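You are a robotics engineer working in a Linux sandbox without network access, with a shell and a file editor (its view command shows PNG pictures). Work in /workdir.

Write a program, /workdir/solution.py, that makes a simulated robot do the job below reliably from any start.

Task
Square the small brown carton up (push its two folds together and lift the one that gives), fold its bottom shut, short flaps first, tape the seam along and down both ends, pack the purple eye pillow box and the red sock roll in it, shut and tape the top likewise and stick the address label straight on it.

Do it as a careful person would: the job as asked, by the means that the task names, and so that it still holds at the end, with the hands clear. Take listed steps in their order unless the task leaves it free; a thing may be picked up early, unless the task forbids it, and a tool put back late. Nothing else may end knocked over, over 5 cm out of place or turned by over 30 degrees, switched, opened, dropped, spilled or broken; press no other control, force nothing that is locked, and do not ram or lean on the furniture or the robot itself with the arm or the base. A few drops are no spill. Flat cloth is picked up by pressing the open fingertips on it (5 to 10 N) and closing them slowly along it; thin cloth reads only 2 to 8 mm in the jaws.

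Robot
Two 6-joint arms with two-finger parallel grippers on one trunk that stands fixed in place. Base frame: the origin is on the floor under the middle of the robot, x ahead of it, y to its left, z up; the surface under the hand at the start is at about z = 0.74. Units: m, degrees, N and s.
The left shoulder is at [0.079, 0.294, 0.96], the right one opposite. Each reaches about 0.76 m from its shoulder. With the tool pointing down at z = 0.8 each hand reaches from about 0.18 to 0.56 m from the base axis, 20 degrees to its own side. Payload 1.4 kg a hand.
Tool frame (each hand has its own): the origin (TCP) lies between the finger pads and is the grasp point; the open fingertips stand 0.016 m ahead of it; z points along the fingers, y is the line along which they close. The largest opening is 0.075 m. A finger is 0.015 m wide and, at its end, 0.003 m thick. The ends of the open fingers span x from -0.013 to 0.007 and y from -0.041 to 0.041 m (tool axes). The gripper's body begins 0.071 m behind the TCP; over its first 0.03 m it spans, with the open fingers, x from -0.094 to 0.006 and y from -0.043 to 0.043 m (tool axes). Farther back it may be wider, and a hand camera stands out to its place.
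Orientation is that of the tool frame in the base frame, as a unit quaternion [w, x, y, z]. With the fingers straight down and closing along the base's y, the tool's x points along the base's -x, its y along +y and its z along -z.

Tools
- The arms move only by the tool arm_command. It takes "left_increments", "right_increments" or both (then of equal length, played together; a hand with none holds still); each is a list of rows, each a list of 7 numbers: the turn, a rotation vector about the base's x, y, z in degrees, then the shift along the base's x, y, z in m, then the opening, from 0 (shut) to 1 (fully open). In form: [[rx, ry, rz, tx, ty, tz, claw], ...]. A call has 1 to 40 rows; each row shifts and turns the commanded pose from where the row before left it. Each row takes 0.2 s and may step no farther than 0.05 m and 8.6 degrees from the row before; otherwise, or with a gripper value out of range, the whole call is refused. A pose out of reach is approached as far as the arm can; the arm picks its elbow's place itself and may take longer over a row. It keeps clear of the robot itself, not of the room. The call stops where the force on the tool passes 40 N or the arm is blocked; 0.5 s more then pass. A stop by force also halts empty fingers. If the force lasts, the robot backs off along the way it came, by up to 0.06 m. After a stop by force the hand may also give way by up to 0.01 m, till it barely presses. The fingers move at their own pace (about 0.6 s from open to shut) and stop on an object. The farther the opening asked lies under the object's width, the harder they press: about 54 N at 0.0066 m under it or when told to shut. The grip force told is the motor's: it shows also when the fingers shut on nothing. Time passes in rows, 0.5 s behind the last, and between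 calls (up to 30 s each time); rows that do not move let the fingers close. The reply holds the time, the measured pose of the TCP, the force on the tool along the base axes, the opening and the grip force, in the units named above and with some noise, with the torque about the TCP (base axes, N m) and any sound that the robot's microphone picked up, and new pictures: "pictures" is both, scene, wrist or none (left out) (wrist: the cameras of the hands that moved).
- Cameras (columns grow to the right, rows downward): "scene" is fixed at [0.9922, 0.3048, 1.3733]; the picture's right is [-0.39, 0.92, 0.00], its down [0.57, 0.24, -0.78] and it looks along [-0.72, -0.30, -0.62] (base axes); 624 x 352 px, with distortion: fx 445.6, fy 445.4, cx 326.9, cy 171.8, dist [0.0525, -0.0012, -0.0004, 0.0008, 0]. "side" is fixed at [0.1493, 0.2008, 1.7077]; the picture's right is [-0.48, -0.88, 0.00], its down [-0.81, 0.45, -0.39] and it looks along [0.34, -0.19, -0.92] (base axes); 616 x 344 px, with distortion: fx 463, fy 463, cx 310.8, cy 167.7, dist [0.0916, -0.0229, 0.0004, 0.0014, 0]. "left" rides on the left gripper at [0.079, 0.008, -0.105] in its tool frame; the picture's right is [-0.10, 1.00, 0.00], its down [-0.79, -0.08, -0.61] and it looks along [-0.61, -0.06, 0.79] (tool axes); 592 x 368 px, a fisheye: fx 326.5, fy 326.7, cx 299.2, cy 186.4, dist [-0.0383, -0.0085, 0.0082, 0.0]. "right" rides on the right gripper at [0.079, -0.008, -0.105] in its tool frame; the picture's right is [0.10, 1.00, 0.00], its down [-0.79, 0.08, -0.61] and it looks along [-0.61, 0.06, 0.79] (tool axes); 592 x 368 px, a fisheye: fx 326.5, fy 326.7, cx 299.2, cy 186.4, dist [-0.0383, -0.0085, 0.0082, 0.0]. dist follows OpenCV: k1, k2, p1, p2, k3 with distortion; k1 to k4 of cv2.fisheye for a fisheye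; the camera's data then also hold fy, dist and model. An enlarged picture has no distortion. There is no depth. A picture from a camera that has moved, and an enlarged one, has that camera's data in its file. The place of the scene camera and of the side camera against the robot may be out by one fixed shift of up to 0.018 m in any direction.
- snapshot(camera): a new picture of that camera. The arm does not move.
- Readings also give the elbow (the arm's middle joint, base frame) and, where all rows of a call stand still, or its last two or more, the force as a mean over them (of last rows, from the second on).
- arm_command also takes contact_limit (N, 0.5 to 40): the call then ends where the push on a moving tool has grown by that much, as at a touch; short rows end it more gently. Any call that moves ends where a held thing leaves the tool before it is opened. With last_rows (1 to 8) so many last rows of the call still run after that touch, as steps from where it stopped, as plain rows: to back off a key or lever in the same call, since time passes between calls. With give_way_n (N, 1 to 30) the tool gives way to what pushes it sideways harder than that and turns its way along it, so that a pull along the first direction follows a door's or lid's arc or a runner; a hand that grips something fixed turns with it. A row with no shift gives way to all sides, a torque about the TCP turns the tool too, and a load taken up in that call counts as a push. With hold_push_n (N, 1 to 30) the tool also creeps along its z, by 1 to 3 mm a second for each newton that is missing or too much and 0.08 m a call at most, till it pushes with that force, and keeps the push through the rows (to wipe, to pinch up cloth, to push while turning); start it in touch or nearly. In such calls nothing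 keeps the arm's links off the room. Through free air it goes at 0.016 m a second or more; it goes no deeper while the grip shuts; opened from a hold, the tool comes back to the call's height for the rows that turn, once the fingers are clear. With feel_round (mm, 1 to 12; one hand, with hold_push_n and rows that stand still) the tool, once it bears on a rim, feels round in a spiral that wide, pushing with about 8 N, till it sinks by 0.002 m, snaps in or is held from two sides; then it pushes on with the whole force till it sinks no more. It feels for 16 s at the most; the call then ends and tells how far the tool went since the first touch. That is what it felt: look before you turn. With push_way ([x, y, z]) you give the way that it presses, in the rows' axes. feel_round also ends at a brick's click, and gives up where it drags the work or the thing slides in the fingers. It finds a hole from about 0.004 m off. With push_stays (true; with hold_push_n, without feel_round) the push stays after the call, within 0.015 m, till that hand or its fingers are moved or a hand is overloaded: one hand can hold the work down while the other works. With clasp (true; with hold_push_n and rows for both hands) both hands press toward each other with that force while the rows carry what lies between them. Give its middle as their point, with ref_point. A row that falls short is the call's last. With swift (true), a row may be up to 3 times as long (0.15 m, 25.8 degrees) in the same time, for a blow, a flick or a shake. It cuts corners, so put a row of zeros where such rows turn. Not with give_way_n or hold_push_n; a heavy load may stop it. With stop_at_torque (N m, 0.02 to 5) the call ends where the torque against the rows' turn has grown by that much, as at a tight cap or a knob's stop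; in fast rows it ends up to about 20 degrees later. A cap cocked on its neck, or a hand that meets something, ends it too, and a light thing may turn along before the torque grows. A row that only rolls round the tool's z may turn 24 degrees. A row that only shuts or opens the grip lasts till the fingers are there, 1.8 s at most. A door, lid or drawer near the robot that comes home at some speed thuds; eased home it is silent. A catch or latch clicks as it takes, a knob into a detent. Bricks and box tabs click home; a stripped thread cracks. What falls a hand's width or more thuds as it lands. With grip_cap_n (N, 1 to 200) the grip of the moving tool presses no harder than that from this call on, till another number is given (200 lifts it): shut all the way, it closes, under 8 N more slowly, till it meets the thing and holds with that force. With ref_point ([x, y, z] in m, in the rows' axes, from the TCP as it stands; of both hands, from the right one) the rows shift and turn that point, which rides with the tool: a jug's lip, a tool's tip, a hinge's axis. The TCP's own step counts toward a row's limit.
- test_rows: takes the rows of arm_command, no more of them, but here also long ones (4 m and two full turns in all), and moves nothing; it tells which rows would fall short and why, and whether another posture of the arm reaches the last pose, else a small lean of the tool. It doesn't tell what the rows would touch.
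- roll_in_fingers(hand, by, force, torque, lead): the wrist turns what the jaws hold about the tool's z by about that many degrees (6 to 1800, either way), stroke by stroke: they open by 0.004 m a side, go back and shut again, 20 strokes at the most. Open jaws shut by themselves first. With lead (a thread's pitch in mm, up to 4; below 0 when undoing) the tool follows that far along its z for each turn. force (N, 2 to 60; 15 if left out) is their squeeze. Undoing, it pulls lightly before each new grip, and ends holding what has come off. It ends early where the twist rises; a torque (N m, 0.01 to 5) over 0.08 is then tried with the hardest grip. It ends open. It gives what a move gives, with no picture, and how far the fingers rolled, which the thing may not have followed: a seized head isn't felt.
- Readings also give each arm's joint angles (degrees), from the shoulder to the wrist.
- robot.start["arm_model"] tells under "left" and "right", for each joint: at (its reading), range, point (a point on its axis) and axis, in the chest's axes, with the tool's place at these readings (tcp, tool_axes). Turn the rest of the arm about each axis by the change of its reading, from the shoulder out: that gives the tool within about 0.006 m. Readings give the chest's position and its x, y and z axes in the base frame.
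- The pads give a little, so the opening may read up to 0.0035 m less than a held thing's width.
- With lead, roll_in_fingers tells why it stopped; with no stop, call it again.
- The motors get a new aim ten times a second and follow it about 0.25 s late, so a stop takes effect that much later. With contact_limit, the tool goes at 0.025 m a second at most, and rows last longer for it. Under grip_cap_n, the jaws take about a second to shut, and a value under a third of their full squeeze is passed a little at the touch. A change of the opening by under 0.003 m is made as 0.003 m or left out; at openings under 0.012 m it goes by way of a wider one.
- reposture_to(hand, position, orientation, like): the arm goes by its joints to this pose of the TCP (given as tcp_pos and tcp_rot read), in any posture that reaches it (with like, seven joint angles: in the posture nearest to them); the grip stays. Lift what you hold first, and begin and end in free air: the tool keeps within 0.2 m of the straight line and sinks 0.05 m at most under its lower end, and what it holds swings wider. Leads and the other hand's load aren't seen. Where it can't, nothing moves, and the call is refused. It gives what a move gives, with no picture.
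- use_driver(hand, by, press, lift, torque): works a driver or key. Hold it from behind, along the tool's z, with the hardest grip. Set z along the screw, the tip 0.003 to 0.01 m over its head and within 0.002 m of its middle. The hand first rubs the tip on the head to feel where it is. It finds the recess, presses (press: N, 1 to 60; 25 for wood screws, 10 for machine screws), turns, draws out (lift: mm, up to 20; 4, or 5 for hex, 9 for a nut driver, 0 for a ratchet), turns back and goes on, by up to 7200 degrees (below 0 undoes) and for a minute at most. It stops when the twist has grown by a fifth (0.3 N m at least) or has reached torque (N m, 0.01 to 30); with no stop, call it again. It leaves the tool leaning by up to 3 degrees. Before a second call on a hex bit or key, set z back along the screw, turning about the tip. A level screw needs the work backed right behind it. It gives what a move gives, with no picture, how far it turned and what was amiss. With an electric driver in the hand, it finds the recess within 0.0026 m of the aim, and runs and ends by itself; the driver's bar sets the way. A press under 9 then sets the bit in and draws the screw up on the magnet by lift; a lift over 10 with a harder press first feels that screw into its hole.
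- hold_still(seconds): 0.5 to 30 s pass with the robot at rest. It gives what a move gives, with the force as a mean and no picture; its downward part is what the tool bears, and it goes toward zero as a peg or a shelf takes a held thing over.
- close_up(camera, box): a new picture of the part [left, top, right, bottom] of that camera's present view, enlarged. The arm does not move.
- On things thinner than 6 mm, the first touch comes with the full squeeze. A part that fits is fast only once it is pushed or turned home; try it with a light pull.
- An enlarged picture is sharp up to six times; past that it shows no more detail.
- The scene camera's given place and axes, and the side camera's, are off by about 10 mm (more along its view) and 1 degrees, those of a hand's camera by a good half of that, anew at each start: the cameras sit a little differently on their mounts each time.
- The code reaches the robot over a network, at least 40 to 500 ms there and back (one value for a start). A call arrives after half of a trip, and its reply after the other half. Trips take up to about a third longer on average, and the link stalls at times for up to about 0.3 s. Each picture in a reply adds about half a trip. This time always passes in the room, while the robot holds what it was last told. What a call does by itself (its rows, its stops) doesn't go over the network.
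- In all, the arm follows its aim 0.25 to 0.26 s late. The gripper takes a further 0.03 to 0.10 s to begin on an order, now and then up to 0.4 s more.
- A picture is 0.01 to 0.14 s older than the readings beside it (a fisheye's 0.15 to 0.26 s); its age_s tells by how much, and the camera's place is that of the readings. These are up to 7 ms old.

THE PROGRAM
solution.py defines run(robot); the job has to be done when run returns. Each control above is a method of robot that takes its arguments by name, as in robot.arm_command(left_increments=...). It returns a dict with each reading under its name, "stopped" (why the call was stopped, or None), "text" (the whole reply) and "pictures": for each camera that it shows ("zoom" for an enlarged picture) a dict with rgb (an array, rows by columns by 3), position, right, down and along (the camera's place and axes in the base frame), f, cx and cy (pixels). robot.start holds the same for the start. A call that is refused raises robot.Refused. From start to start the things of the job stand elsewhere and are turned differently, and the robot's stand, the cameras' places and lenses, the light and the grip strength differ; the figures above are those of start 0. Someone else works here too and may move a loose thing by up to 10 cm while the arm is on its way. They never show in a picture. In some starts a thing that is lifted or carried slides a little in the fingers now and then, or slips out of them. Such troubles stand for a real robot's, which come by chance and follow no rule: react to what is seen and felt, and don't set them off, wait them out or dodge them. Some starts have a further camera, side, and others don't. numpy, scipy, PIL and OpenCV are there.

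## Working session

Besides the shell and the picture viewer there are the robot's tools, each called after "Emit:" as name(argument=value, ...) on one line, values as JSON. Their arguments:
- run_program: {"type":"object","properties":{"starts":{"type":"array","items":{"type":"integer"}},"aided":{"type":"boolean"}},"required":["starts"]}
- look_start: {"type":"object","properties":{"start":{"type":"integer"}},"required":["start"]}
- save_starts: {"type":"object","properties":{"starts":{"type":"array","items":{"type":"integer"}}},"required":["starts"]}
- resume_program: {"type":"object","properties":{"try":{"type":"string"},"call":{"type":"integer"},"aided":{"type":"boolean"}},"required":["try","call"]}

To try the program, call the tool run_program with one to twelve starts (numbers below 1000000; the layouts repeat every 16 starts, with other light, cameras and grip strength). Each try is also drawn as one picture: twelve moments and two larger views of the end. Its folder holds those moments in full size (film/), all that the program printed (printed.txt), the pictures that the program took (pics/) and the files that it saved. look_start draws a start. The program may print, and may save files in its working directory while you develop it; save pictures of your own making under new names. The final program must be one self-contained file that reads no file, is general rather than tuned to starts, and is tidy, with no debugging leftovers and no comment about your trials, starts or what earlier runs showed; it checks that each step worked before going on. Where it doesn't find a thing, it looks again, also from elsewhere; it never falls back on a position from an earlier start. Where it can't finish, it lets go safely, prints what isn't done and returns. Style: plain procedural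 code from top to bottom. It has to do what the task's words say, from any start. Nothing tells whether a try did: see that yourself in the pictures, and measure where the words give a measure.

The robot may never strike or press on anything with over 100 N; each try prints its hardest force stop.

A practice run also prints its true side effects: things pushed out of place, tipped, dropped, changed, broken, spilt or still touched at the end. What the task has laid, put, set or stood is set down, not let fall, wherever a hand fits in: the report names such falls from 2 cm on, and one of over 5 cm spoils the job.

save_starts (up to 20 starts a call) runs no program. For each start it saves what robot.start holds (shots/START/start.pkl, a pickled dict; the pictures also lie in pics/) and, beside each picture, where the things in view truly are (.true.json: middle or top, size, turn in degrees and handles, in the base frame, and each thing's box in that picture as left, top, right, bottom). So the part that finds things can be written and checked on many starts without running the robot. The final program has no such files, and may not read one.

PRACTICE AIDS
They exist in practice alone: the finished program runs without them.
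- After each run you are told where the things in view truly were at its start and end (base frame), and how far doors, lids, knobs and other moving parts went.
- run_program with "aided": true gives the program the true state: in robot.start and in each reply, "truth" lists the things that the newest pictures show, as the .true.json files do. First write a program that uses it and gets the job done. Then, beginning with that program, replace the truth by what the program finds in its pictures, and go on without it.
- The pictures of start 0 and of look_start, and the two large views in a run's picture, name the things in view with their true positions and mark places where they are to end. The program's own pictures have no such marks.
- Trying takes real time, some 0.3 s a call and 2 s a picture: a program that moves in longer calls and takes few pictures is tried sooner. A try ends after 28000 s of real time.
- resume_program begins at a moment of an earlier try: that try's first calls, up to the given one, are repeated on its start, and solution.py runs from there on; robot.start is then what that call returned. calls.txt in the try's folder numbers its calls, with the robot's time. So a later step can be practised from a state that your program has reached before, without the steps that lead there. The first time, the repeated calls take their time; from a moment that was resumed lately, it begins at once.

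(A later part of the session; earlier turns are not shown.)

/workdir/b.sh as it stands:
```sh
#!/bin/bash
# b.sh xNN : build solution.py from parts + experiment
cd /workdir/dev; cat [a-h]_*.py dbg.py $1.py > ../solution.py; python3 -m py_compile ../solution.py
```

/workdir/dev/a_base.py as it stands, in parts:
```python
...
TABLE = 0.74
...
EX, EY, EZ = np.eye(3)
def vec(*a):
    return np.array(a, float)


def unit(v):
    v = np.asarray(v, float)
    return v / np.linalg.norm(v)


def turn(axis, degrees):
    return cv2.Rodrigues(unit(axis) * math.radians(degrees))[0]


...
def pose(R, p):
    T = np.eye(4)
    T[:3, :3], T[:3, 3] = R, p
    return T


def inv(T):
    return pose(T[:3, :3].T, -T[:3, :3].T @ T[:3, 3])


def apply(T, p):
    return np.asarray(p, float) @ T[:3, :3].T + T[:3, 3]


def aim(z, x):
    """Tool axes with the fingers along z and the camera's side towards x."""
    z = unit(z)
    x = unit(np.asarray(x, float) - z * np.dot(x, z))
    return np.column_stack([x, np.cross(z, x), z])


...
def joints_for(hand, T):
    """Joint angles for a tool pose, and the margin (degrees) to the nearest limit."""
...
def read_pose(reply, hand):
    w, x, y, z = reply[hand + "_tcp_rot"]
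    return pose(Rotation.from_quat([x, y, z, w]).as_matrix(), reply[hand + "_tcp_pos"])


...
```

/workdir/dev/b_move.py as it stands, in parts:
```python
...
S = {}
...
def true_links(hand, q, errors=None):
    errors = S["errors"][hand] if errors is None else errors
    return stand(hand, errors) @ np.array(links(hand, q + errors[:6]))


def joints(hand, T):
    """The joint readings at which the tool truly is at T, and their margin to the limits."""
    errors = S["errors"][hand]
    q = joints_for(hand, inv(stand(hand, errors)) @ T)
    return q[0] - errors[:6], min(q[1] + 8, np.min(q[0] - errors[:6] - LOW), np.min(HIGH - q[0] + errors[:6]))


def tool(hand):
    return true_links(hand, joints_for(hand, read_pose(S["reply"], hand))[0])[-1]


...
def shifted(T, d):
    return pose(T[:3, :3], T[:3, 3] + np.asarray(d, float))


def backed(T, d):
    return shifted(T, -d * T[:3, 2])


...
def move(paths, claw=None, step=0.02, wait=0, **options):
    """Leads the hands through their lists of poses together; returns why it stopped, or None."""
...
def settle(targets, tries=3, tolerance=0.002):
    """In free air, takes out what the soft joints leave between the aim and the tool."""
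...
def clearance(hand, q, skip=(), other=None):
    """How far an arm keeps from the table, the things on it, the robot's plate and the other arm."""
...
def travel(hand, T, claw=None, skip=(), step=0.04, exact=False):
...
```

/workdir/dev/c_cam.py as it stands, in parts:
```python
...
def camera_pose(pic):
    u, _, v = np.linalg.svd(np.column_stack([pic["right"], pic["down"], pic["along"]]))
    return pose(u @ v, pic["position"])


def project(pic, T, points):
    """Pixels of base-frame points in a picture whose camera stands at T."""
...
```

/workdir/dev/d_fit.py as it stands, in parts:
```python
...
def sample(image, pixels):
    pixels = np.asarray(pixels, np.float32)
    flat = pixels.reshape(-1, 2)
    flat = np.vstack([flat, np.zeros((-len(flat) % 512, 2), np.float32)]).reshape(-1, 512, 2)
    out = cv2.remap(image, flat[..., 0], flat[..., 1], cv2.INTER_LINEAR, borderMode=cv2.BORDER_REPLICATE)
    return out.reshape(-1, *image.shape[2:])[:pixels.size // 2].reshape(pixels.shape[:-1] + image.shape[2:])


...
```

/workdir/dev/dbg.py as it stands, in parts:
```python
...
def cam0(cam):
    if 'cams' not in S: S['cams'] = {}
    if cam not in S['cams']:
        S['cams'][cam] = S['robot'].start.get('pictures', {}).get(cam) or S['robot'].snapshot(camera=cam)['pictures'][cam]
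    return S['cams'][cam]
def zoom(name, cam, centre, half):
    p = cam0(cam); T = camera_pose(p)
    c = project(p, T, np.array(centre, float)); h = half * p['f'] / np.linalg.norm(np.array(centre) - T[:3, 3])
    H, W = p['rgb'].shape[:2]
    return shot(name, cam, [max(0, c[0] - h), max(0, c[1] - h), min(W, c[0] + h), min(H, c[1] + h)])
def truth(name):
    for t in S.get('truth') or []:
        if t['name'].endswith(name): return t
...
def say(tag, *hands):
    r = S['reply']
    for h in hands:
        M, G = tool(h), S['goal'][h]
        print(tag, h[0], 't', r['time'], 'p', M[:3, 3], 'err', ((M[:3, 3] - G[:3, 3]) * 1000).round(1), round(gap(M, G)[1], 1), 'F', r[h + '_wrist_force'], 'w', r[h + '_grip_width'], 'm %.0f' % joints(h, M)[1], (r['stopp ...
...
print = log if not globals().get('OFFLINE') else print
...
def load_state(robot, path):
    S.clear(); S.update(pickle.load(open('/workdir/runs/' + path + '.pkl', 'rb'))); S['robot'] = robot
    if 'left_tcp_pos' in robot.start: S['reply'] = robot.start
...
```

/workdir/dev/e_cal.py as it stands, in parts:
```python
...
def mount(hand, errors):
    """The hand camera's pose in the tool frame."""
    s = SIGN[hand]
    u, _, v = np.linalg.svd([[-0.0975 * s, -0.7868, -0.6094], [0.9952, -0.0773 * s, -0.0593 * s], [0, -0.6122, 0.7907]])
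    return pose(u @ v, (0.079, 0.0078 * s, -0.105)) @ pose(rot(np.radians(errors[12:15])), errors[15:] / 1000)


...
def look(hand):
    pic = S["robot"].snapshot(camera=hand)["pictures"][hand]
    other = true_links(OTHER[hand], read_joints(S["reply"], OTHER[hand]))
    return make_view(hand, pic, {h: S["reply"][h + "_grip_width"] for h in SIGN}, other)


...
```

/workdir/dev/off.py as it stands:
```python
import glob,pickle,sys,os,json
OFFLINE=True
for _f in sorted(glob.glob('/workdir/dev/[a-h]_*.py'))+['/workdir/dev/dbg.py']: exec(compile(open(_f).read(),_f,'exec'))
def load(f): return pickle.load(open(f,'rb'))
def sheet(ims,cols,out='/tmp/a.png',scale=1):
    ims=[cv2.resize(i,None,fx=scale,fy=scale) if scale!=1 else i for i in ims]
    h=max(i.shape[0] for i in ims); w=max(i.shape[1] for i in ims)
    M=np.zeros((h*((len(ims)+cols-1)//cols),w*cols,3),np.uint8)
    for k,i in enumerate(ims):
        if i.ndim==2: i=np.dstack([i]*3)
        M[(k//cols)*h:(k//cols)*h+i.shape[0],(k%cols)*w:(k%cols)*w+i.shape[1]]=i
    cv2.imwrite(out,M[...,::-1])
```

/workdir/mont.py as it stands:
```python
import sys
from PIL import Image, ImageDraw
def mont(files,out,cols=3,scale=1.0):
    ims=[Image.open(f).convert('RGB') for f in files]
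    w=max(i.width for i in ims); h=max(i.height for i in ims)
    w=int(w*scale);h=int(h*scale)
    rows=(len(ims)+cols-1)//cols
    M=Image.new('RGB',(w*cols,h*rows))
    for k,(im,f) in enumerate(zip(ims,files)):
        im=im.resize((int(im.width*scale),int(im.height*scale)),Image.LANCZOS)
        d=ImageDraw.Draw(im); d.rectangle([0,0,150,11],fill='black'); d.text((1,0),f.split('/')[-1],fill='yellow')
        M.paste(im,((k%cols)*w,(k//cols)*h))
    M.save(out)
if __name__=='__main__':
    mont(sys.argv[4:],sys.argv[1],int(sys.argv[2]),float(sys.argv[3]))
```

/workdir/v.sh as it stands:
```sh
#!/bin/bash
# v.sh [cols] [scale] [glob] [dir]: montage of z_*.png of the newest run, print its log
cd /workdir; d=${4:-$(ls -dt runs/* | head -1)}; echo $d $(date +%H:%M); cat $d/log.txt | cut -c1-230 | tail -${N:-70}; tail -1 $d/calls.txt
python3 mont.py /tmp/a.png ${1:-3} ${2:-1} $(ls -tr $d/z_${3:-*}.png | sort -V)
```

View /tmp/a.png

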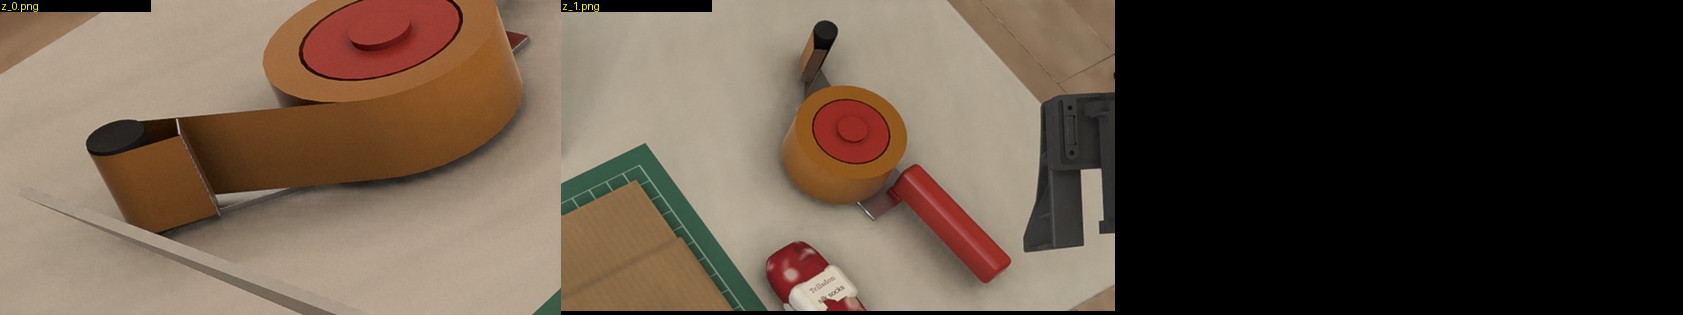

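```bash
cd /workdir; cat >> dev/dbg.py <<'EOF'
def keep_view(name, hand):
    v = look(hand); Image.fromarray(v['pic']['rgb']).save(f'z_{name}.png')
    pickle.dump(dict(pic=dict(v['pic']), C=v['C'], T=v['T'], q=v['q'], hand=hand), open(f'z_{name}.pkl', 'wb')); return v
def keep_zoom(name, hand, centre, half, aspect=0.65):
    p = cam0(hand); C = tool(hand) @ mount(hand, S['errors'][hand]); c = project(p, C, np.array(centre, float)); h = half * p['f'] / np.linalg.norm(centre - C[:3, 3])
    box = [int(x) for x in (max(0, c[0] - h), max(0, c[1] - h * aspect), min(591, c[0] + h), min(367, c[1] + h * aspect))]
    z = dict(list(S['robot'].close_up(camera=hand, box=box)['pictures'].values())[0]); Image.fromarray(z['rgb']).save(f'z_{name}.png')
    N = tool(hand) ; told = read_pose(S['reply'], hand) @ mount(hand, np.zeros(18))
    pickle.dump(dict(pic=z, C=C @ inv(told) @ camera_pose(z), T=N, hand=hand), open(f'z_{name}.pkl', 'wb'))
EOF
cat > dev/x09.py <<'EOF'
def run(robot):
    load_state(robot,'007_start0/state'); cam0('scene')
    g=vec(0.48,-0.45,0.77)
    S['things']['clutter']=[(pose(np.eye(3),(0.5,0,TABLE)),vec(0.3,0.8,0.06))]
    chance=np.random.default_rng(0); found=[]
    while len(found)<80:
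        q=chance.uniform((-70,-25,35,0,25,-115),(40,85,160,86,155,115)); T=true_links('right',q)[-1]; C=T@mount('right',S['errors']['right'])
        d=apply(inv(C),g); far=np.linalg.norm(d)
        if 0.2<far<0.3 and abs(d[0])<0.2*far and -0.33*far<d[1]<-0.1*far and d[2]>0 and clearance('right',q)>0.015: found.append((q,C[:3,3]))
    picks=[max(found,key=lambda f:f[1]@w) for w in (vec(1,0,1),vec(0.3,1,0),vec(0.3,-1,0),vec(-1,0,-0.3))]
    for k,(q,e) in enumerate(picks):
        print(e); travel('right',true_links('right',q)[-1])
        keep_view(f'{k}a','right'); keep_zoom(f'{k}b','right',vec(0.585,-0.46,0.775),0.05); keep_zoom(f'{k}c','right',vec(0.39,-0.47,0.775),0.09)
EOF
./b.sh x09
```

```text
(no output)
```

Emit:
resume_program(try="007_start0", call=39)

```text
start 0: the program ran to its end; ended at 134 s after 22 calls; force stops 0; side effects: none; picture: runs/015_start0/film.png
truly, at the start (base frame, m): small brown carton middle [0.44, 0.015, 0.742], turned -90.0 degrees; purple eye pillow box middle [0.338, 0.28, 0.758], turned -84.0 degrees; small brown carton inside top [0.395, 0.015, 0.818], turned -90.0 degrees; red sock roll middle [0.37, -0.32, 0.76], turned -86.0 degrees; address label middle [0.52, 0.305, 0.815], turned -90.0 degrees; small brown carton back bottom flap middle [0.351, -0.135, 0.751], turned to 0.0 degrees (shut 90.0, open 0.0); small brown carton back wall middle [0.44, -0.135, 0.751], turned to 178.0 degrees (shut 90.0, open 0.0); small brown carton front bottom flap middle [0.351, 0.015, 0.742], turned to 0.0 degrees (shut 90.0, open 0.0); small brown carton left bottom flap middle [0.355, 0.05, 0.748], turned to 0.0 degrees (shut 90.0, open 0.0); small brown carton left wall middle [0.44, 0.05, 0.748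], turned to 2.0 degrees (shut 90.0, open 0.0); label feeder middle [0.546, 0.305, 0.777], turned -90.0 degrees; small brown carton back top flap middle [0.529, -0.135, 0.751], turned to 0.0 degrees (shut 90.0, open 0.0); small brown carton right top flap middle [0.525, -0.17, 0.744], turned to -0.0 degrees (shut 90.0, open 0.0); small brown carton left top flap middle [0.525, 0.05, 0.748], turned to 0.0 degrees (shut 90.0, open 0.0); small brown carton front top flap middle [0.529, 0.015, 0.742], turned to 0.0 degrees (shut 90.0, open 0.0); red tape gun middle [0.459, -0.448, 0.769], turned 5.0 degrees
truly, at the end (base frame, m): small brown carton middle [0.44, 0.015, 0.742], turned -90.0 degrees; purple eye pillow box middle [0.338, 0.28, 0.758], turned -84.0 degrees; small brown carton inside top [0.395, 0.015, 0.818], turned -90.0 degrees; red sock roll middle [0.37, -0.32, 0.76], turned -86.0 degrees; address label middle [0.52, 0.305, 0.815], turned -90.0 degrees; red tape gun middle [0.459, -0.448, 0.769], turned 5.0 degrees; small brown carton right bottom flap middle [0.355, -0.17, 0.744], turned to -0.0 degrees (shut 90.0, open 0.0); label feeder middle [0.546, 0.305, 0.777], turned -90.0 degrees; small brown carton right wall middle [0.44, -0.17, 0.744], turned to 2.0 degrees (shut 90.0, open 0.0); small brown carton back bottom flap middle [0.351, -0.135, 0.751], turned to 0.0 degrees (shut 90.0, open 0.0); small brown carton right top flap middle [0.525, -0.17, 0.744], turned to -0.0 degrees (shut 90.0, open 0.0); small brown carton back wall middle [0.44, -0.135, 0.751], turned to 178.0 degrees (shut 90.0, open 0.0); small brown carton back top flap middle [0.529, -0.135, 0.751], turned to 0.0 degrees (shut 90.0, open 0.0); small brown carton left bottom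 flap middle [0.355, 0.05, 0.748], turned to 0.0 degrees (shut 90.0, open 0.0)
truly, parts that move: small brown carton back bottom flap turns from 90 (shut) to 0 (open) degrees: 0 at the start, 0 to 0 on the way, 0 at the end; small brown carton back wall turns from 90 (shut) to 0 (open) degrees: 178 at the start, 178 to 178 on the way, 178 at the end; small brown carton front bottom flap turns from 90 (shut) to 0 (open) degrees: 0 at the start, 0 to 0 on the way, 0 at the end; small brown carton left bottom flap turns from 90 (shut) to 0 (open) degrees: 0 at the start, 0 to 0 on the way, 0 at the end; small brown carton left wall turns from 90 (shut) to 0 (open) degrees: 2 at the start, 2 to 2 on the way, 2 at the end; small brown carton back top flap turns from 90 (shut) to 0 (open) degrees: 0 at the start, 0 to 0 on the way, 0 at the end; small brown carton right top flap turns from 90 (shut) to 0 (open) degrees: -0 at the start, -0 to -0 on the way, -0 at the end; small brown carton left top flap turns from 90 (shut) to 0 (open) degrees: 0 at the start, 0 to 0 on the way, 0 at the end
```

```bash
cd /workdir; ./v.sh 3 0.9
```

```text
runs/015_start0 20:58
[ 0.5796 -0.3469  1.0157]
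[ 0.5118 -0.2247  0.8669]
[ 0.45   -0.6362  1.0021]
[ 0.2437 -0.5407  0.9203]
61 133.6 s close_up
```

View /tmp/a.png

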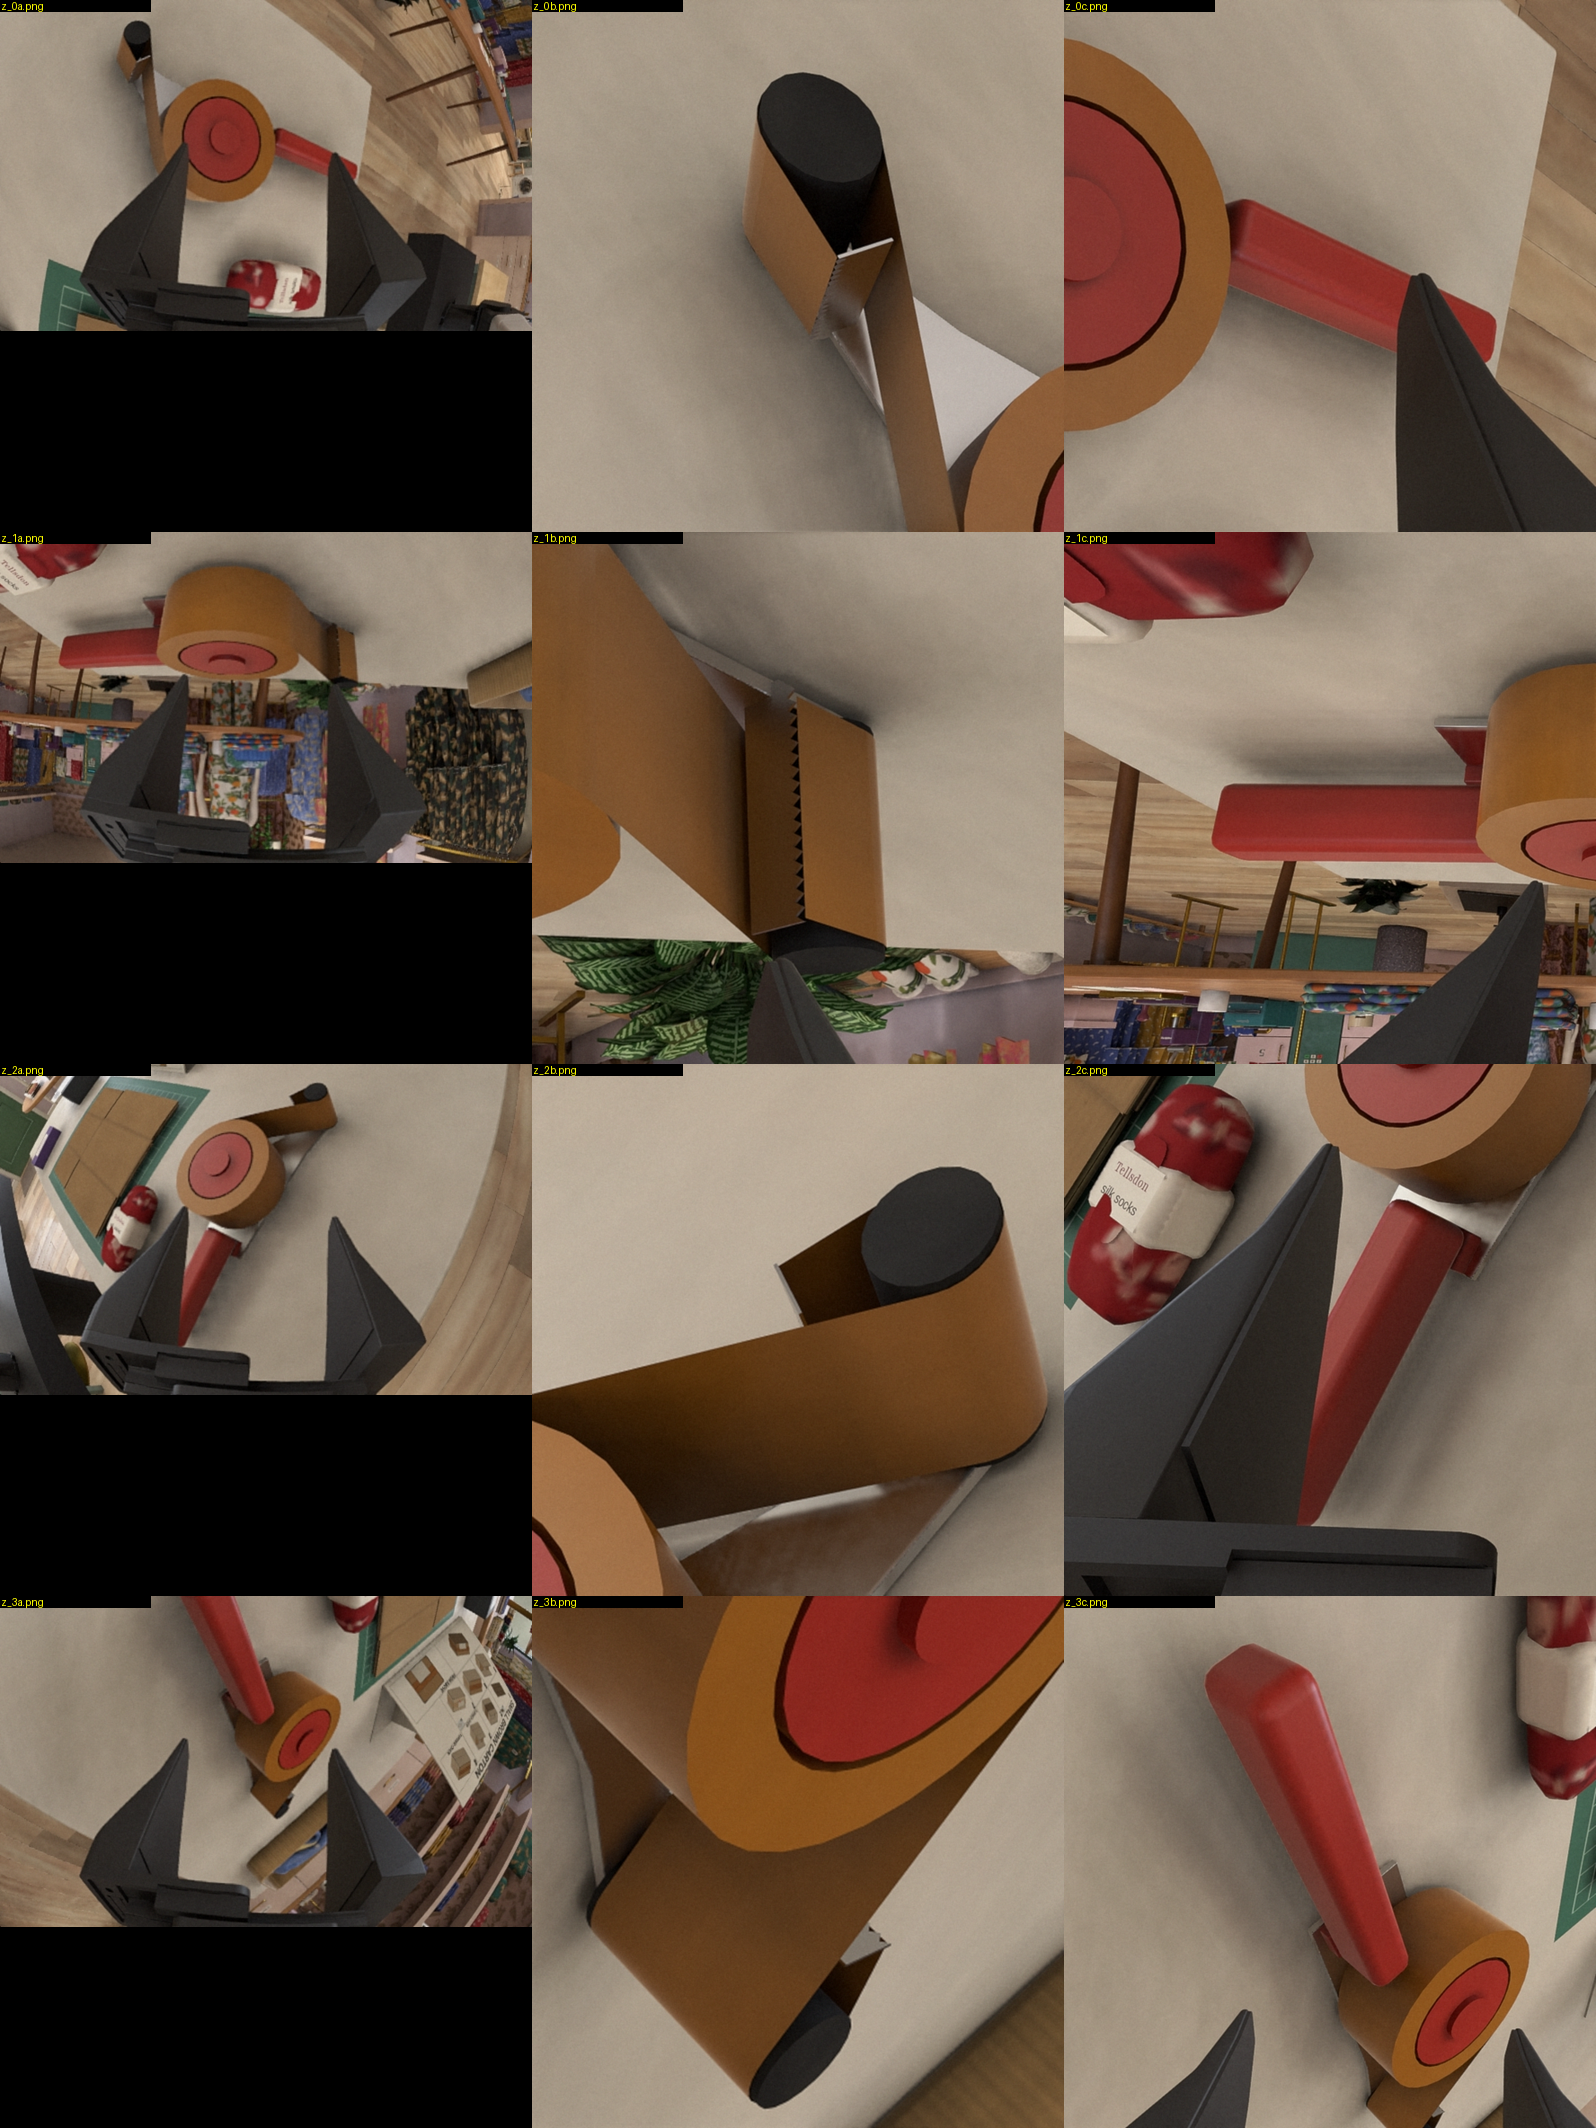

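```bash
cd /workdir/dev; cat > t10.py <<'EOF'
from off import *
G=pose(turn(EZ,5),(0.459,-0.448,0))
def rect(f,z,u0,u1,v0,v1,px=2500):
    d=load(f'/workdir/runs/015_start0/z_{f}.pkl')
    u,v=np.meshgrid(np.arange(u0,u1,1/px),np.arange(v1,v0,-1/px))
    P=apply(G,np.stack([u,v,np.full_like(u,z)],-1)); im=sample(d['pic']['rgb'],project(d['pic'],d['C'],P)).copy()
    for a in np.arange(np.ceil(u0*50)/50,u1,0.02):
        x=int((a-u0)*px); im[:,x]=im[:,x]//2+100; cv2.putText(im,'%d'%round(a*1000),(x+2,10),0,0.35,(0,0,255))
    for a in np.arange(np.ceil(v0*50)/50,v1,0.02):
        y=int((v1-a)*px); im[min(y,len(im)-1)]=im[min(y,len(im)-1)]//2+100; cv2.putText(im,'%d'%round(a*1000),(2,y-2),0,0.35,(0,0,255))
    return im
sheet([rect('0a',0.794,-0.17,0.17,-0.075,0.075,2000),rect('2a',0.794,-0.17,0.17,-0.075,0.075,2000),rect('0b',0.794,0.09,0.17,-0.07,0.01,3750),rect('2b',0.794,0.09,0.17,-0.07,0.01,3750),rect('0c',0.781,-0.17,0.0,-0.06,0.02,3750),rect('3c',0.781,-0.17,0.0,-0.06,0.02,3750)],2)
EOF
python3 t10.py
```

```text
(no output)
```

View /tmp/a.png

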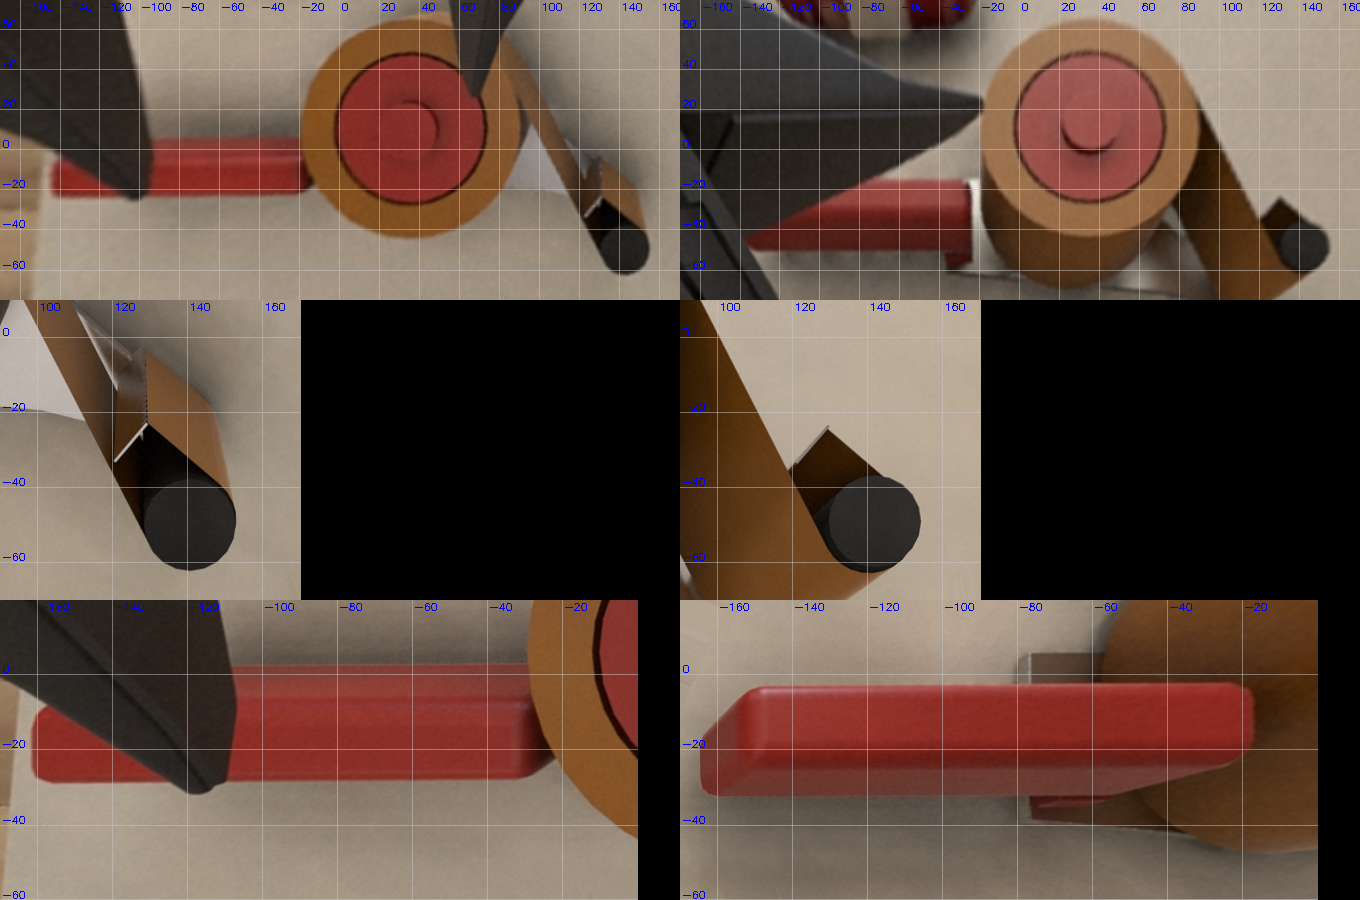

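```bash
cd /workdir
cat > dev/x10.py <<'EOF'
GRIP=vec(-0.055,-0.0165,-0.007); ROLLER=vec(0.141,-0.0495,0)
def run(robot):
    load_state(robot,'007_start0/state'); cam0('scene'); cam0('side')
    S['things']['clutter']=[(pose(np.eye(3),(0.5,0,TABLE)),vec(0.3,0.8,0.06))]
    G=pose(turn(EZ,5),(0.459,-0.448,0.769))
    b=math.radians(20); H=pose(aim((math.sin(b),0,-math.cos(b)),-EX),GRIP)
    T=G@H; travel('right',backed(T,0.09),0.8,exact=True)
    move({'right':T},step=0.015); settle({'right':T}); say('at','right')
    move({},{'right':0},wait=4); say('shut','right'); print(S['reply']['right_finger_force'])
    zoom(0,'scene',G[:3,3],0.2)
    T=shifted(T,(0,0,0.12)); move({'right':T},step=0.015); say('up','right'); print(S['reply']['right_moment'])
    zoom(1,'scene',G[:3,3]+(0,0,0.1),0.2); print(truth('tape gun'))
    def gun_at(p,f,g):
        f=unit(f); u=-EZ*math.cos(math.radians(g))-f*math.sin(math.radians(g)); w=np.cross(EZ,f); R=np.column_stack([u,np.cross(w,u),w])
        return pose(R,np.array(p)-R@ROLLER)
    f=vec(0,1,0); p=vec(0.56,-0.5,0.7525)
    S['things'].pop('clutter')
    A=gun_at(p+(0,0,0.1),f,20)@H; print(joints('right',A))
    move({'right':[shifted(T,(0.05,0,0.12)),A]},step=0.03); settle({'right':A}); say('vert','right')
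    zoom(2,'scene',p+(0,0,0.15),0.2); print(truth('tape gun'), (tool('right')@inv(H))[:3,3])
    move({'right':gun_at(p+(0,0,-0.012),f,20)@H},step=0.008); say('press','right'); print(S['reply']['text'][-300:])
    zoom(3,'scene',p+(0,0.03,0.02),0.08)
    for k,d in enumerate((0.04,0.1,0.17)):
        move({'right':gun_at(p+(0,d,-0.012),f,20)@H},step=0.008); say('drag','right'); print(S['reply']['right_moment'],apply(tool('right')@inv(H),ROLLER))
        zoom(4+k,'scene',p+(0,0.06,0.02),0.12)
    move({'right':gun_at(p+(0,d,0.06),f,20)@H},step=0.008); say('lift','right')
    zoom(7,'scene',p+(0,0.08,0.02),0.12)
    move({'right':gun_at(p+(0,d,0.0),f,20)@H},step=0.008); say('down','right')
    zoom(8,'scene',p+(0,0.08,0.02),0.12)
    print([t for t in S['truth'] if 'carton' not in t['name']])
    print(S['reply']['text'])
EOF
./b.sh x10
```

```text
(no output)
```

Emit:
resume_program(try="007_start0", call=39, aided=true)

```text
start 0: the program ran to its end; ended at 128 s after 30 calls; force stops 0; side effects: mail gun is still touched; picture: runs/016_start0/film.png
truly, at the start (base frame, m): small brown carton middle [0.44, 0.015, 0.742], turned -90.0 degrees; purple eye pillow box middle [0.338, 0.28, 0.758], turned -84.0 degrees; small brown carton inside top [0.395, 0.015, 0.818], turned -90.0 degrees; red sock roll middle [0.37, -0.32, 0.76], turned -86.0 degrees; address label middle [0.52, 0.305, 0.815], turned -90.0 degrees; small brown carton back bottom flap middle [0.351, -0.135, 0.751], turned to 0.0 degrees (shut 90.0, open 0.0); small brown carton back wall middle [0.44, -0.135, 0.751], turned to 178.0 degrees (shut 90.0, open 0.0); small brown carton front bottom flap middle [0.351, 0.015, 0.742], turned to 0.0 degrees (shut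 90.0, open 0.0); small brown carton left bottom flap middle [0.355, 0.05, 0.748], turned to 0.0 degrees (shut 90.0, open 0.0); small brown carton left wall middle [0.44, 0.05, 0.748], turned to 2.0 degrees (shut 90.0, open 0.0); label feeder middle [0.546, 0.305, 0.777], turned -90.0 degrees; small brown carton back top flap middle [0.529, -0.135, 0.751], turned to 0.0 degrees (shut 90.0, open 0.0); small brown carton right top flap middle [0.525, -0.17, 0.744], turned to -0.0 degrees (shut 90.0, open 0.0); small brown carton left top flap middle [0.525, 0.05, 0.748], turned to 0.0 degrees (shut 90.0, open 0.0); small brown carton front top flap middle [0.529, 0.015, 0.742], turned to 0.0 degrees (shut 90.0, open 0.0); red tape gun middle [0.459, -0.448, 0.769], turned 5.0 degrees
truly, at the end (base frame, m): small brown carton middle [0.44, 0.015, 0.742], turned -90.0 degrees; purple eye pillow box middle [0.338, 0.28, 0.758], turned -84.0 degrees; small brown carton inside top [0.395, 0.015, 0.818], turned -90.0 degrees; red sock roll middle [0.37, -0.32, 0.76], turned -86.0 degrees; address label middle [0.52, 0.305, 0.815], turned -90.0 degrees; red tape gun middle [0.569, -0.325, 0.942], turned -82.0 degrees; small brown carton right top flap middle [0.525, -0.17, 0.744], turned to -0.0 degrees (shut 90.0, open 0.0); small brown carton back top flap middle [0.529, -0.135, 0.751], turned to 0.0 degrees (shut 90.0, open 0.0); small brown carton back wall middle [0.44, -0.135, 0.751], turned to 178.0 degrees (shut 90.0, open 0.0); small brown carton back bottom flap middle [0.351, -0.135, 0.751], turned to 0.0 degrees (shut 90.0, open 0.0); carton leaflet middle [0.724, 0.02, 0.873], turned -90.0 degrees; small brown carton front top flap middle [0.529, 0.015, 0.742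], turned to 0.0 degrees (shut 90.0, open 0.0); label feeder middle [0.546, 0.305, 0.777], turned -90.0 degrees; small brown carton left top flap middle [0.525, 0.05, 0.748], turned to 0.0 degrees (shut 90.0, open 0.0); small brown carton left wall middle [0.44, 0.05, 0.748], turned to 2.0 degrees (shut 90.0, open 0.0); small brown carton front bottom flap middle [0.351, 0.015, 0.742], turned to 0.0 degrees (shut 90.0, open 0.0)
truly, parts that move: small brown carton back bottom flap turns from 90 (shut) to 0 (open) degrees: 0 at the start, 0 to 0 on the way, 0 at the end; small brown carton back wall turns from 90 (shut) to 0 (open) degrees: 178 at the start, 178 to 178 on the way, 178 at the end; small brown carton front bottom flap turns from 90 (shut) to 0 (open) degrees: 0 at the start, 0 to 0 on the way, 0 at the end; small brown carton left bottom flap turns from 90 (shut) to 0 (open) degrees: 0 at the start, 0 to 0 on the way, 0 at the end; small brown carton left wall turns from 90 (shut) to 0 (open) degrees: 2 at the start, 2 to 2 on the way, 2 at the end; small brown carton back top flap turns from 90 (shut) to 0 (open) degrees: 0 at the start, 0 to 0 on the way, 0 at the end; small brown carton right top flap turns from 90 (shut) to 0 (open) degrees: -0 at the start, -0 to -0 on the way, -0 at the end; small brown carton left top flap turns from 90 (shut) to 0 (open) degrees: 0 at the start, 0 to 0 on the way, 0 at the end
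```

```bash
cd /workdir; ./v.sh 3 0.7
```

```text
runs/016_start0 21:02
at r t 93.3 p [ 0.4075 -0.4706  0.7619] err [ 1.8 -1.4 -0.1] 0.4 F [-2.4, 1.2, 1.3] w 0.0598 m 60 
shut r t 95.3 p [ 0.4071 -0.4696  0.7619] err [ 1.4 -0.4 -0.1] 0.3 F [-1.4, 0.1, 1.0] w 0.0218 m 60 
53.7
up r t 98.0 p [ 0.3883 -0.4619  0.858 ] err [-17.4   7.3 -24. ] 5.4 F [0.8, -1.2, -6.5] w 0.0218 m 48 
[-0.13, 0.21, 0.01]
{'name': 'red tape gun', 'centre': [0.44, -0.442, 0.86], 'size': [0.307, 0.125, 0.058], 'yaw': 5.0, 'tilt': 5, 'foot_top_z': [0.816, 0.905], 'handles': [[0.349, -0.468, 0.868]]}
(array([-25.1867,  12.6991, 120.8915, -25.5615,  73.8589, 150.9041]), np.float64(-32.90408908812831))
vert r t 110.3 p [ 0.5658 -0.4432  1.0363] err [ -1.2  20.8 -11.7] 33.2 F [1.5, -1.4, -6.0] w 0.0218 m 0 
{'name': 'red tape gun', 'centre': [0.568, -0.499, 1.014], 'size': [0.307, 0.125, 0.058], 'yaw': -87.0, 'tilt': 83, 'foot_top_z': [0.866, 1.162], 'handles': [[0.561, -0.416, 1.06]]} [ 0.565  -0.4971  1.0153]
press r t 114.2 p [ 0.5634 -0.4432  0.9465] err [-3.6 20.8 10.5] 33.8 F [0.1, 0.3, -0.9] w 0.0218 m 0 
er_force: 53.6
right_joint angles: [-25.1, 26.9, 0.0, 129.5, -51.0, 74.0, 118.0]
right_elbow: [0.186, -0.3591, 1.195]
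right joints allow a turn about the tool's z of: [0.0, -230.0]
chest position: [0.0002, -0.0001, 0.9602]
chest axes: [[1.0, 0.0, -0.0001], [0.0, 1.0, 0.0001], [0.0001, -0.0001, 1.0]]
drag r t 116.3 p [ 0.5621 -0.4021  0.9319] err [-4.9 21.9 -4.1] 35.6 F [4.3, -2.5, -6.9] w 0.0218 m 1 
[0.39, 0.11, -0.01] [ 0.563  -0.5409  0.7894]
drag r t 119.0 p [ 0.561  -0.3399  0.9296] err [-6.  24.1 -6.3] 40.6 F [3.8, -0.5, -6.7] w 0.0218 m 2 
[0.39, 0.08, 0.03] [ 0.5654 -0.4898  0.7989]
drag r t 121.9 p [ 0.5599 -0.2687  0.9291] err [-7.1 25.2 -6.9] 46.6 F [3.6, -1.4, -3.3] w 0.0218 m 5 
[0.37, 0.2, 0.06] [ 0.5715 -0.4299  0.8131]
lift r t 124.9 p [ 0.5604 -0.2687  0.9954] err [ -6.6  25.3 -12.6] 46.5 F [-4.2, -1.2, -7.3] w 0.0218 m 4 
down r t 127.5 p [ 0.5604 -0.2687  0.9519] err [-6.6 25.3  3.9] 46.6 F [1.6, -0.3, -0.5] w 0.0218 m 5 
[{'name': 'purple eye pillow box', 'centre': [0.338, 0.28, 0.758], 'size': [0.052, 0.125, 0.036], 'yaw': -84.0, 'tilt': 0, 'foot_top_z': [0.74, 0.776]}, {'name': 'red sock roll', 'centre': [0.37, -0.32, 0.76], 'size': [0.052, 0.11
time: 127.5
left_tcp_pos: [0.2608, 0.3928, 0.9826]
left_tcp_rot: [0.2, -0.213, 0.955, 0.046]
left_wrist_force: [-0.1, 0.6, -0.5]
left_moment: [-0.02, -0.03, -0.03]
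left_grip_width: 0.0751
left_finger_force: 0.2
left_joint angles: [-24.6, -23.9, 0.0, 123.3, 56.8, 90.5, 0.5]
left_elbow: [-0.0191, 0.2641, 1.2008]
right_tcp_pos: [0.5561, -0.2671, 0.9627]
right_tcp_rot: [0.373, 0.677, 0.409, 0.485]
right_wrist_force: [1.6, -0.3, -0.5]
right_moment: [0.38, 0.15, 0.04]
right_grip_width: 0.0218
right_finger_force: 53.9
right_joint angles: [1.9, 18.9, 0.0, 138.1, -52.3, 98.0, 113.5]
right_elbow: [0.165, -0.297, 1.2102]
right joints allow a turn about the tool's z of: [0.0, -230.0]
chest position: [0.0002, 0.0, 0.9602]
chest axes: [[1.0, 0.0, -0.0001], [0.0, 1.0, 0.0], [0.0001, 0.0, 1.0]]
69 127.8 s close_up
```

View /tmp/a.png

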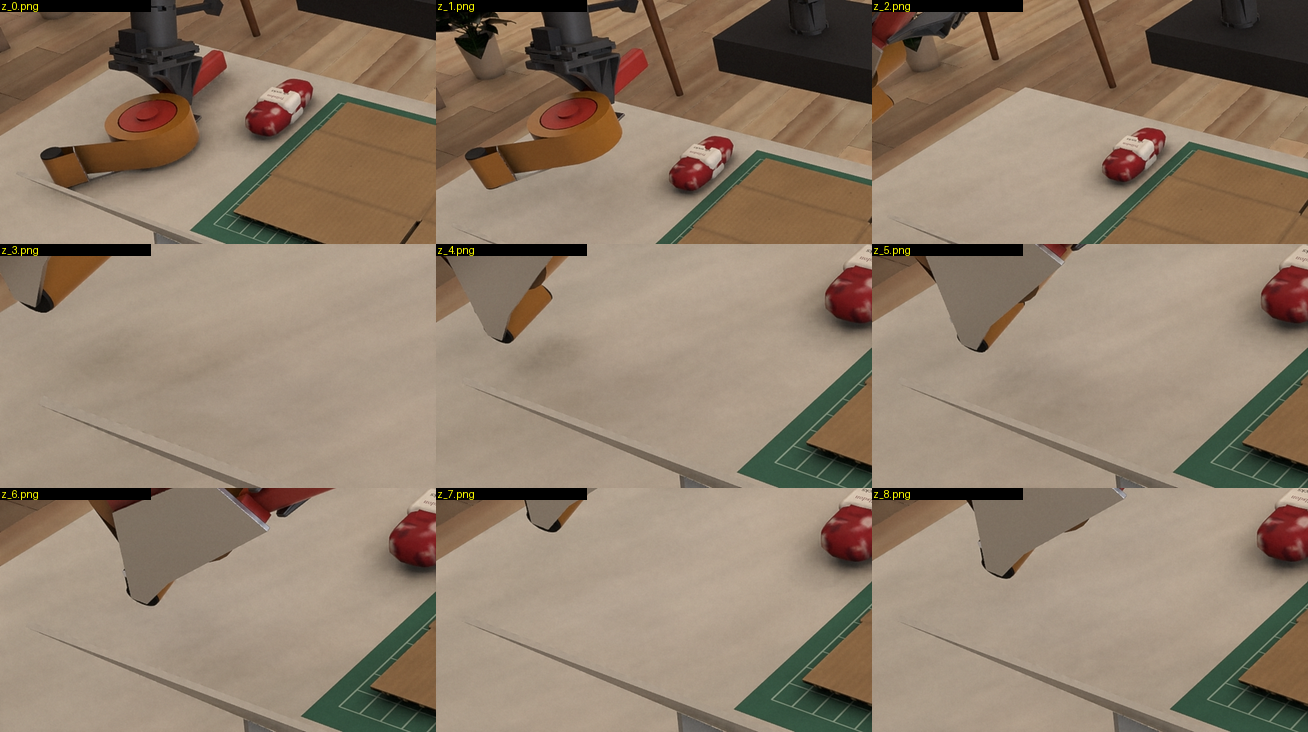

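```bash
cd /workdir/dev
cat > t11.py <<'EOF'
from off import *
ROLLER=vec(0.141,-0.0495,0)
def gun_at(p,f,g):
    f=unit(f); u=-EZ*math.cos(math.radians(g))-f*math.sin(math.radians(g)); w=np.cross(EZ,f); R=np.column_stack([u,np.cross(w,u),w])
    return pose(R,np.array(p)-R@ROLLER)
for top in (0.918,0.845):
  for beta in (-10,0,20,35):
    b=math.radians(beta); H=pose(aim((math.sin(b),0,-math.cos(b)),-EX),vec(-0.065+0.03*beta/35,-0.0165,-0.007))
    out=[]
    for cx in (0.38,0.43,0.48):
      best=[]
      for cy in np.arange(-0.15,0.16,0.03):
        for yaw in range(-60,46,5):
            f=turn(EZ,yaw)@-EX; c=vec(cx,cy,top)
            pts=[(c-f*0.127-EZ*0.06,-12),(c-f*0.127+EZ*0.01,-8),(c+EZ*0.012,20),(c+f*0.127+EZ*0.01,48),(c+f*0.127-EZ*0.06,50),(c+f*0.13-EZ*0.06,25)]
            m=[joints_for('right',gun_at(p,f,g)@H)[1] for p,g in pts]
            best.append((round(min(m)),round(cy,2),yaw))
      best.sort(reverse=True); out.append((cx,[(a,float(b),c) for a,b,c in best[:2]],[(a,float(b),c) for a,b,c in best if abs(b)<0.01][:1]))
    print(top,beta,out)
EOF
python3 t11.py
```

```text
0.918 -10 [(0.38, [(-44, -0.15, -55), (-44, -0.15, -60)], [(-45, 0.0, -35)]), (0.43, [(-45, -0.03, -40), (-45, -0.06, -45)], [(-46, 0.0, -35)]), (0.48, [(-45, -0.09, -50), (-45, -0.12, -55)], [(-46, 0.0, -40)])]
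0.918 0 [(0.38, [(-54, 0.15, 10), (-54, 0.15, 5)], [(-54, 0.0, 20)]), (0.43, [(-54, 0.15, 0), (-54, 0.15, -5)], [(-54, 0.0, 15)]), (0.48, [(-54, 0.15, -10), (-54, 0.15, -15)], [(-54, 0.0, 5)])]
0.918 20 [(0.38, [(-16, -0.09, -5), (-17, -0.15, -10)], [(-23, 0.0, 0)]), (0.43, [(-21, -0.12, -15), (-22, -0.15, -20)], [(-28, 0.0, -10)]), (0.48, [(-24, -0.15, -25), (-26, -0.09, -20)], [(-37, 0.0, -20)])]
0.918 35 [(0.38, [(-23, -0.09, -10), (-24, -0.15, -15)], [(-32, 0.0, -10)]), (0.43, [(-26, -0.15, -25), (-28, -0.09, -20)], [(-36, 0.0, -20)]), (0.48, [(-31, -0.12, -30), (-33, -0.15, -35)], [(-38, 0.0, -25)])]
0.845 -10 [(0.38, [(-44, -0.15, -55), (-44, -0.15, -60)], [(-45, 0.0, -35)]), (0.43, [(-45, -0.03, -40), (-45, -0.06, -45)], [(-46, 0.0, -35)]), (0.48, [(-45, -0.09, -50), (-45, -0.12, -55)], [(-46, 0.0, -40)])]
0.845 0 [(0.38, [(-54, 0.15, 15), (-54, 0.15, 10)], [(-54, 0.0, 20)]), (0.43, [(-54, 0.15, 0), (-54, 0.15, -5)], [(-54, 0.0, 15)]), (0.48, [(-54, 0.15, -10), (-54, 0.15, -15)], [(-54, 0.0, 5)])]
0.845 20 [(0.38, [(-19, -0.09, -5), (-20, 0.0, 5)], [(-20, 0.0, 5)]), (0.43, [(-21, -0.03, -5), (-22, -0.09, -10)], [(-24, 0.0, -5)]), (0.48, [(-19, -0.15, -20), (-23, -0.12, -20)], [(-31, 0.0, -15)])]
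0.845 35 [(0.38, [(-14, -0.09, -5), (-18, -0.12, -10)], [(-26, 0.0, -5)]), (0.43, [(-19, -0.15, -20), (-20, -0.12, -15)], [(-31, 0.0, -10)]), (0.48, [(-26, -0.12, -25), (-28, -0.15, -30)], [(-31, 0.0, -20)])]
```

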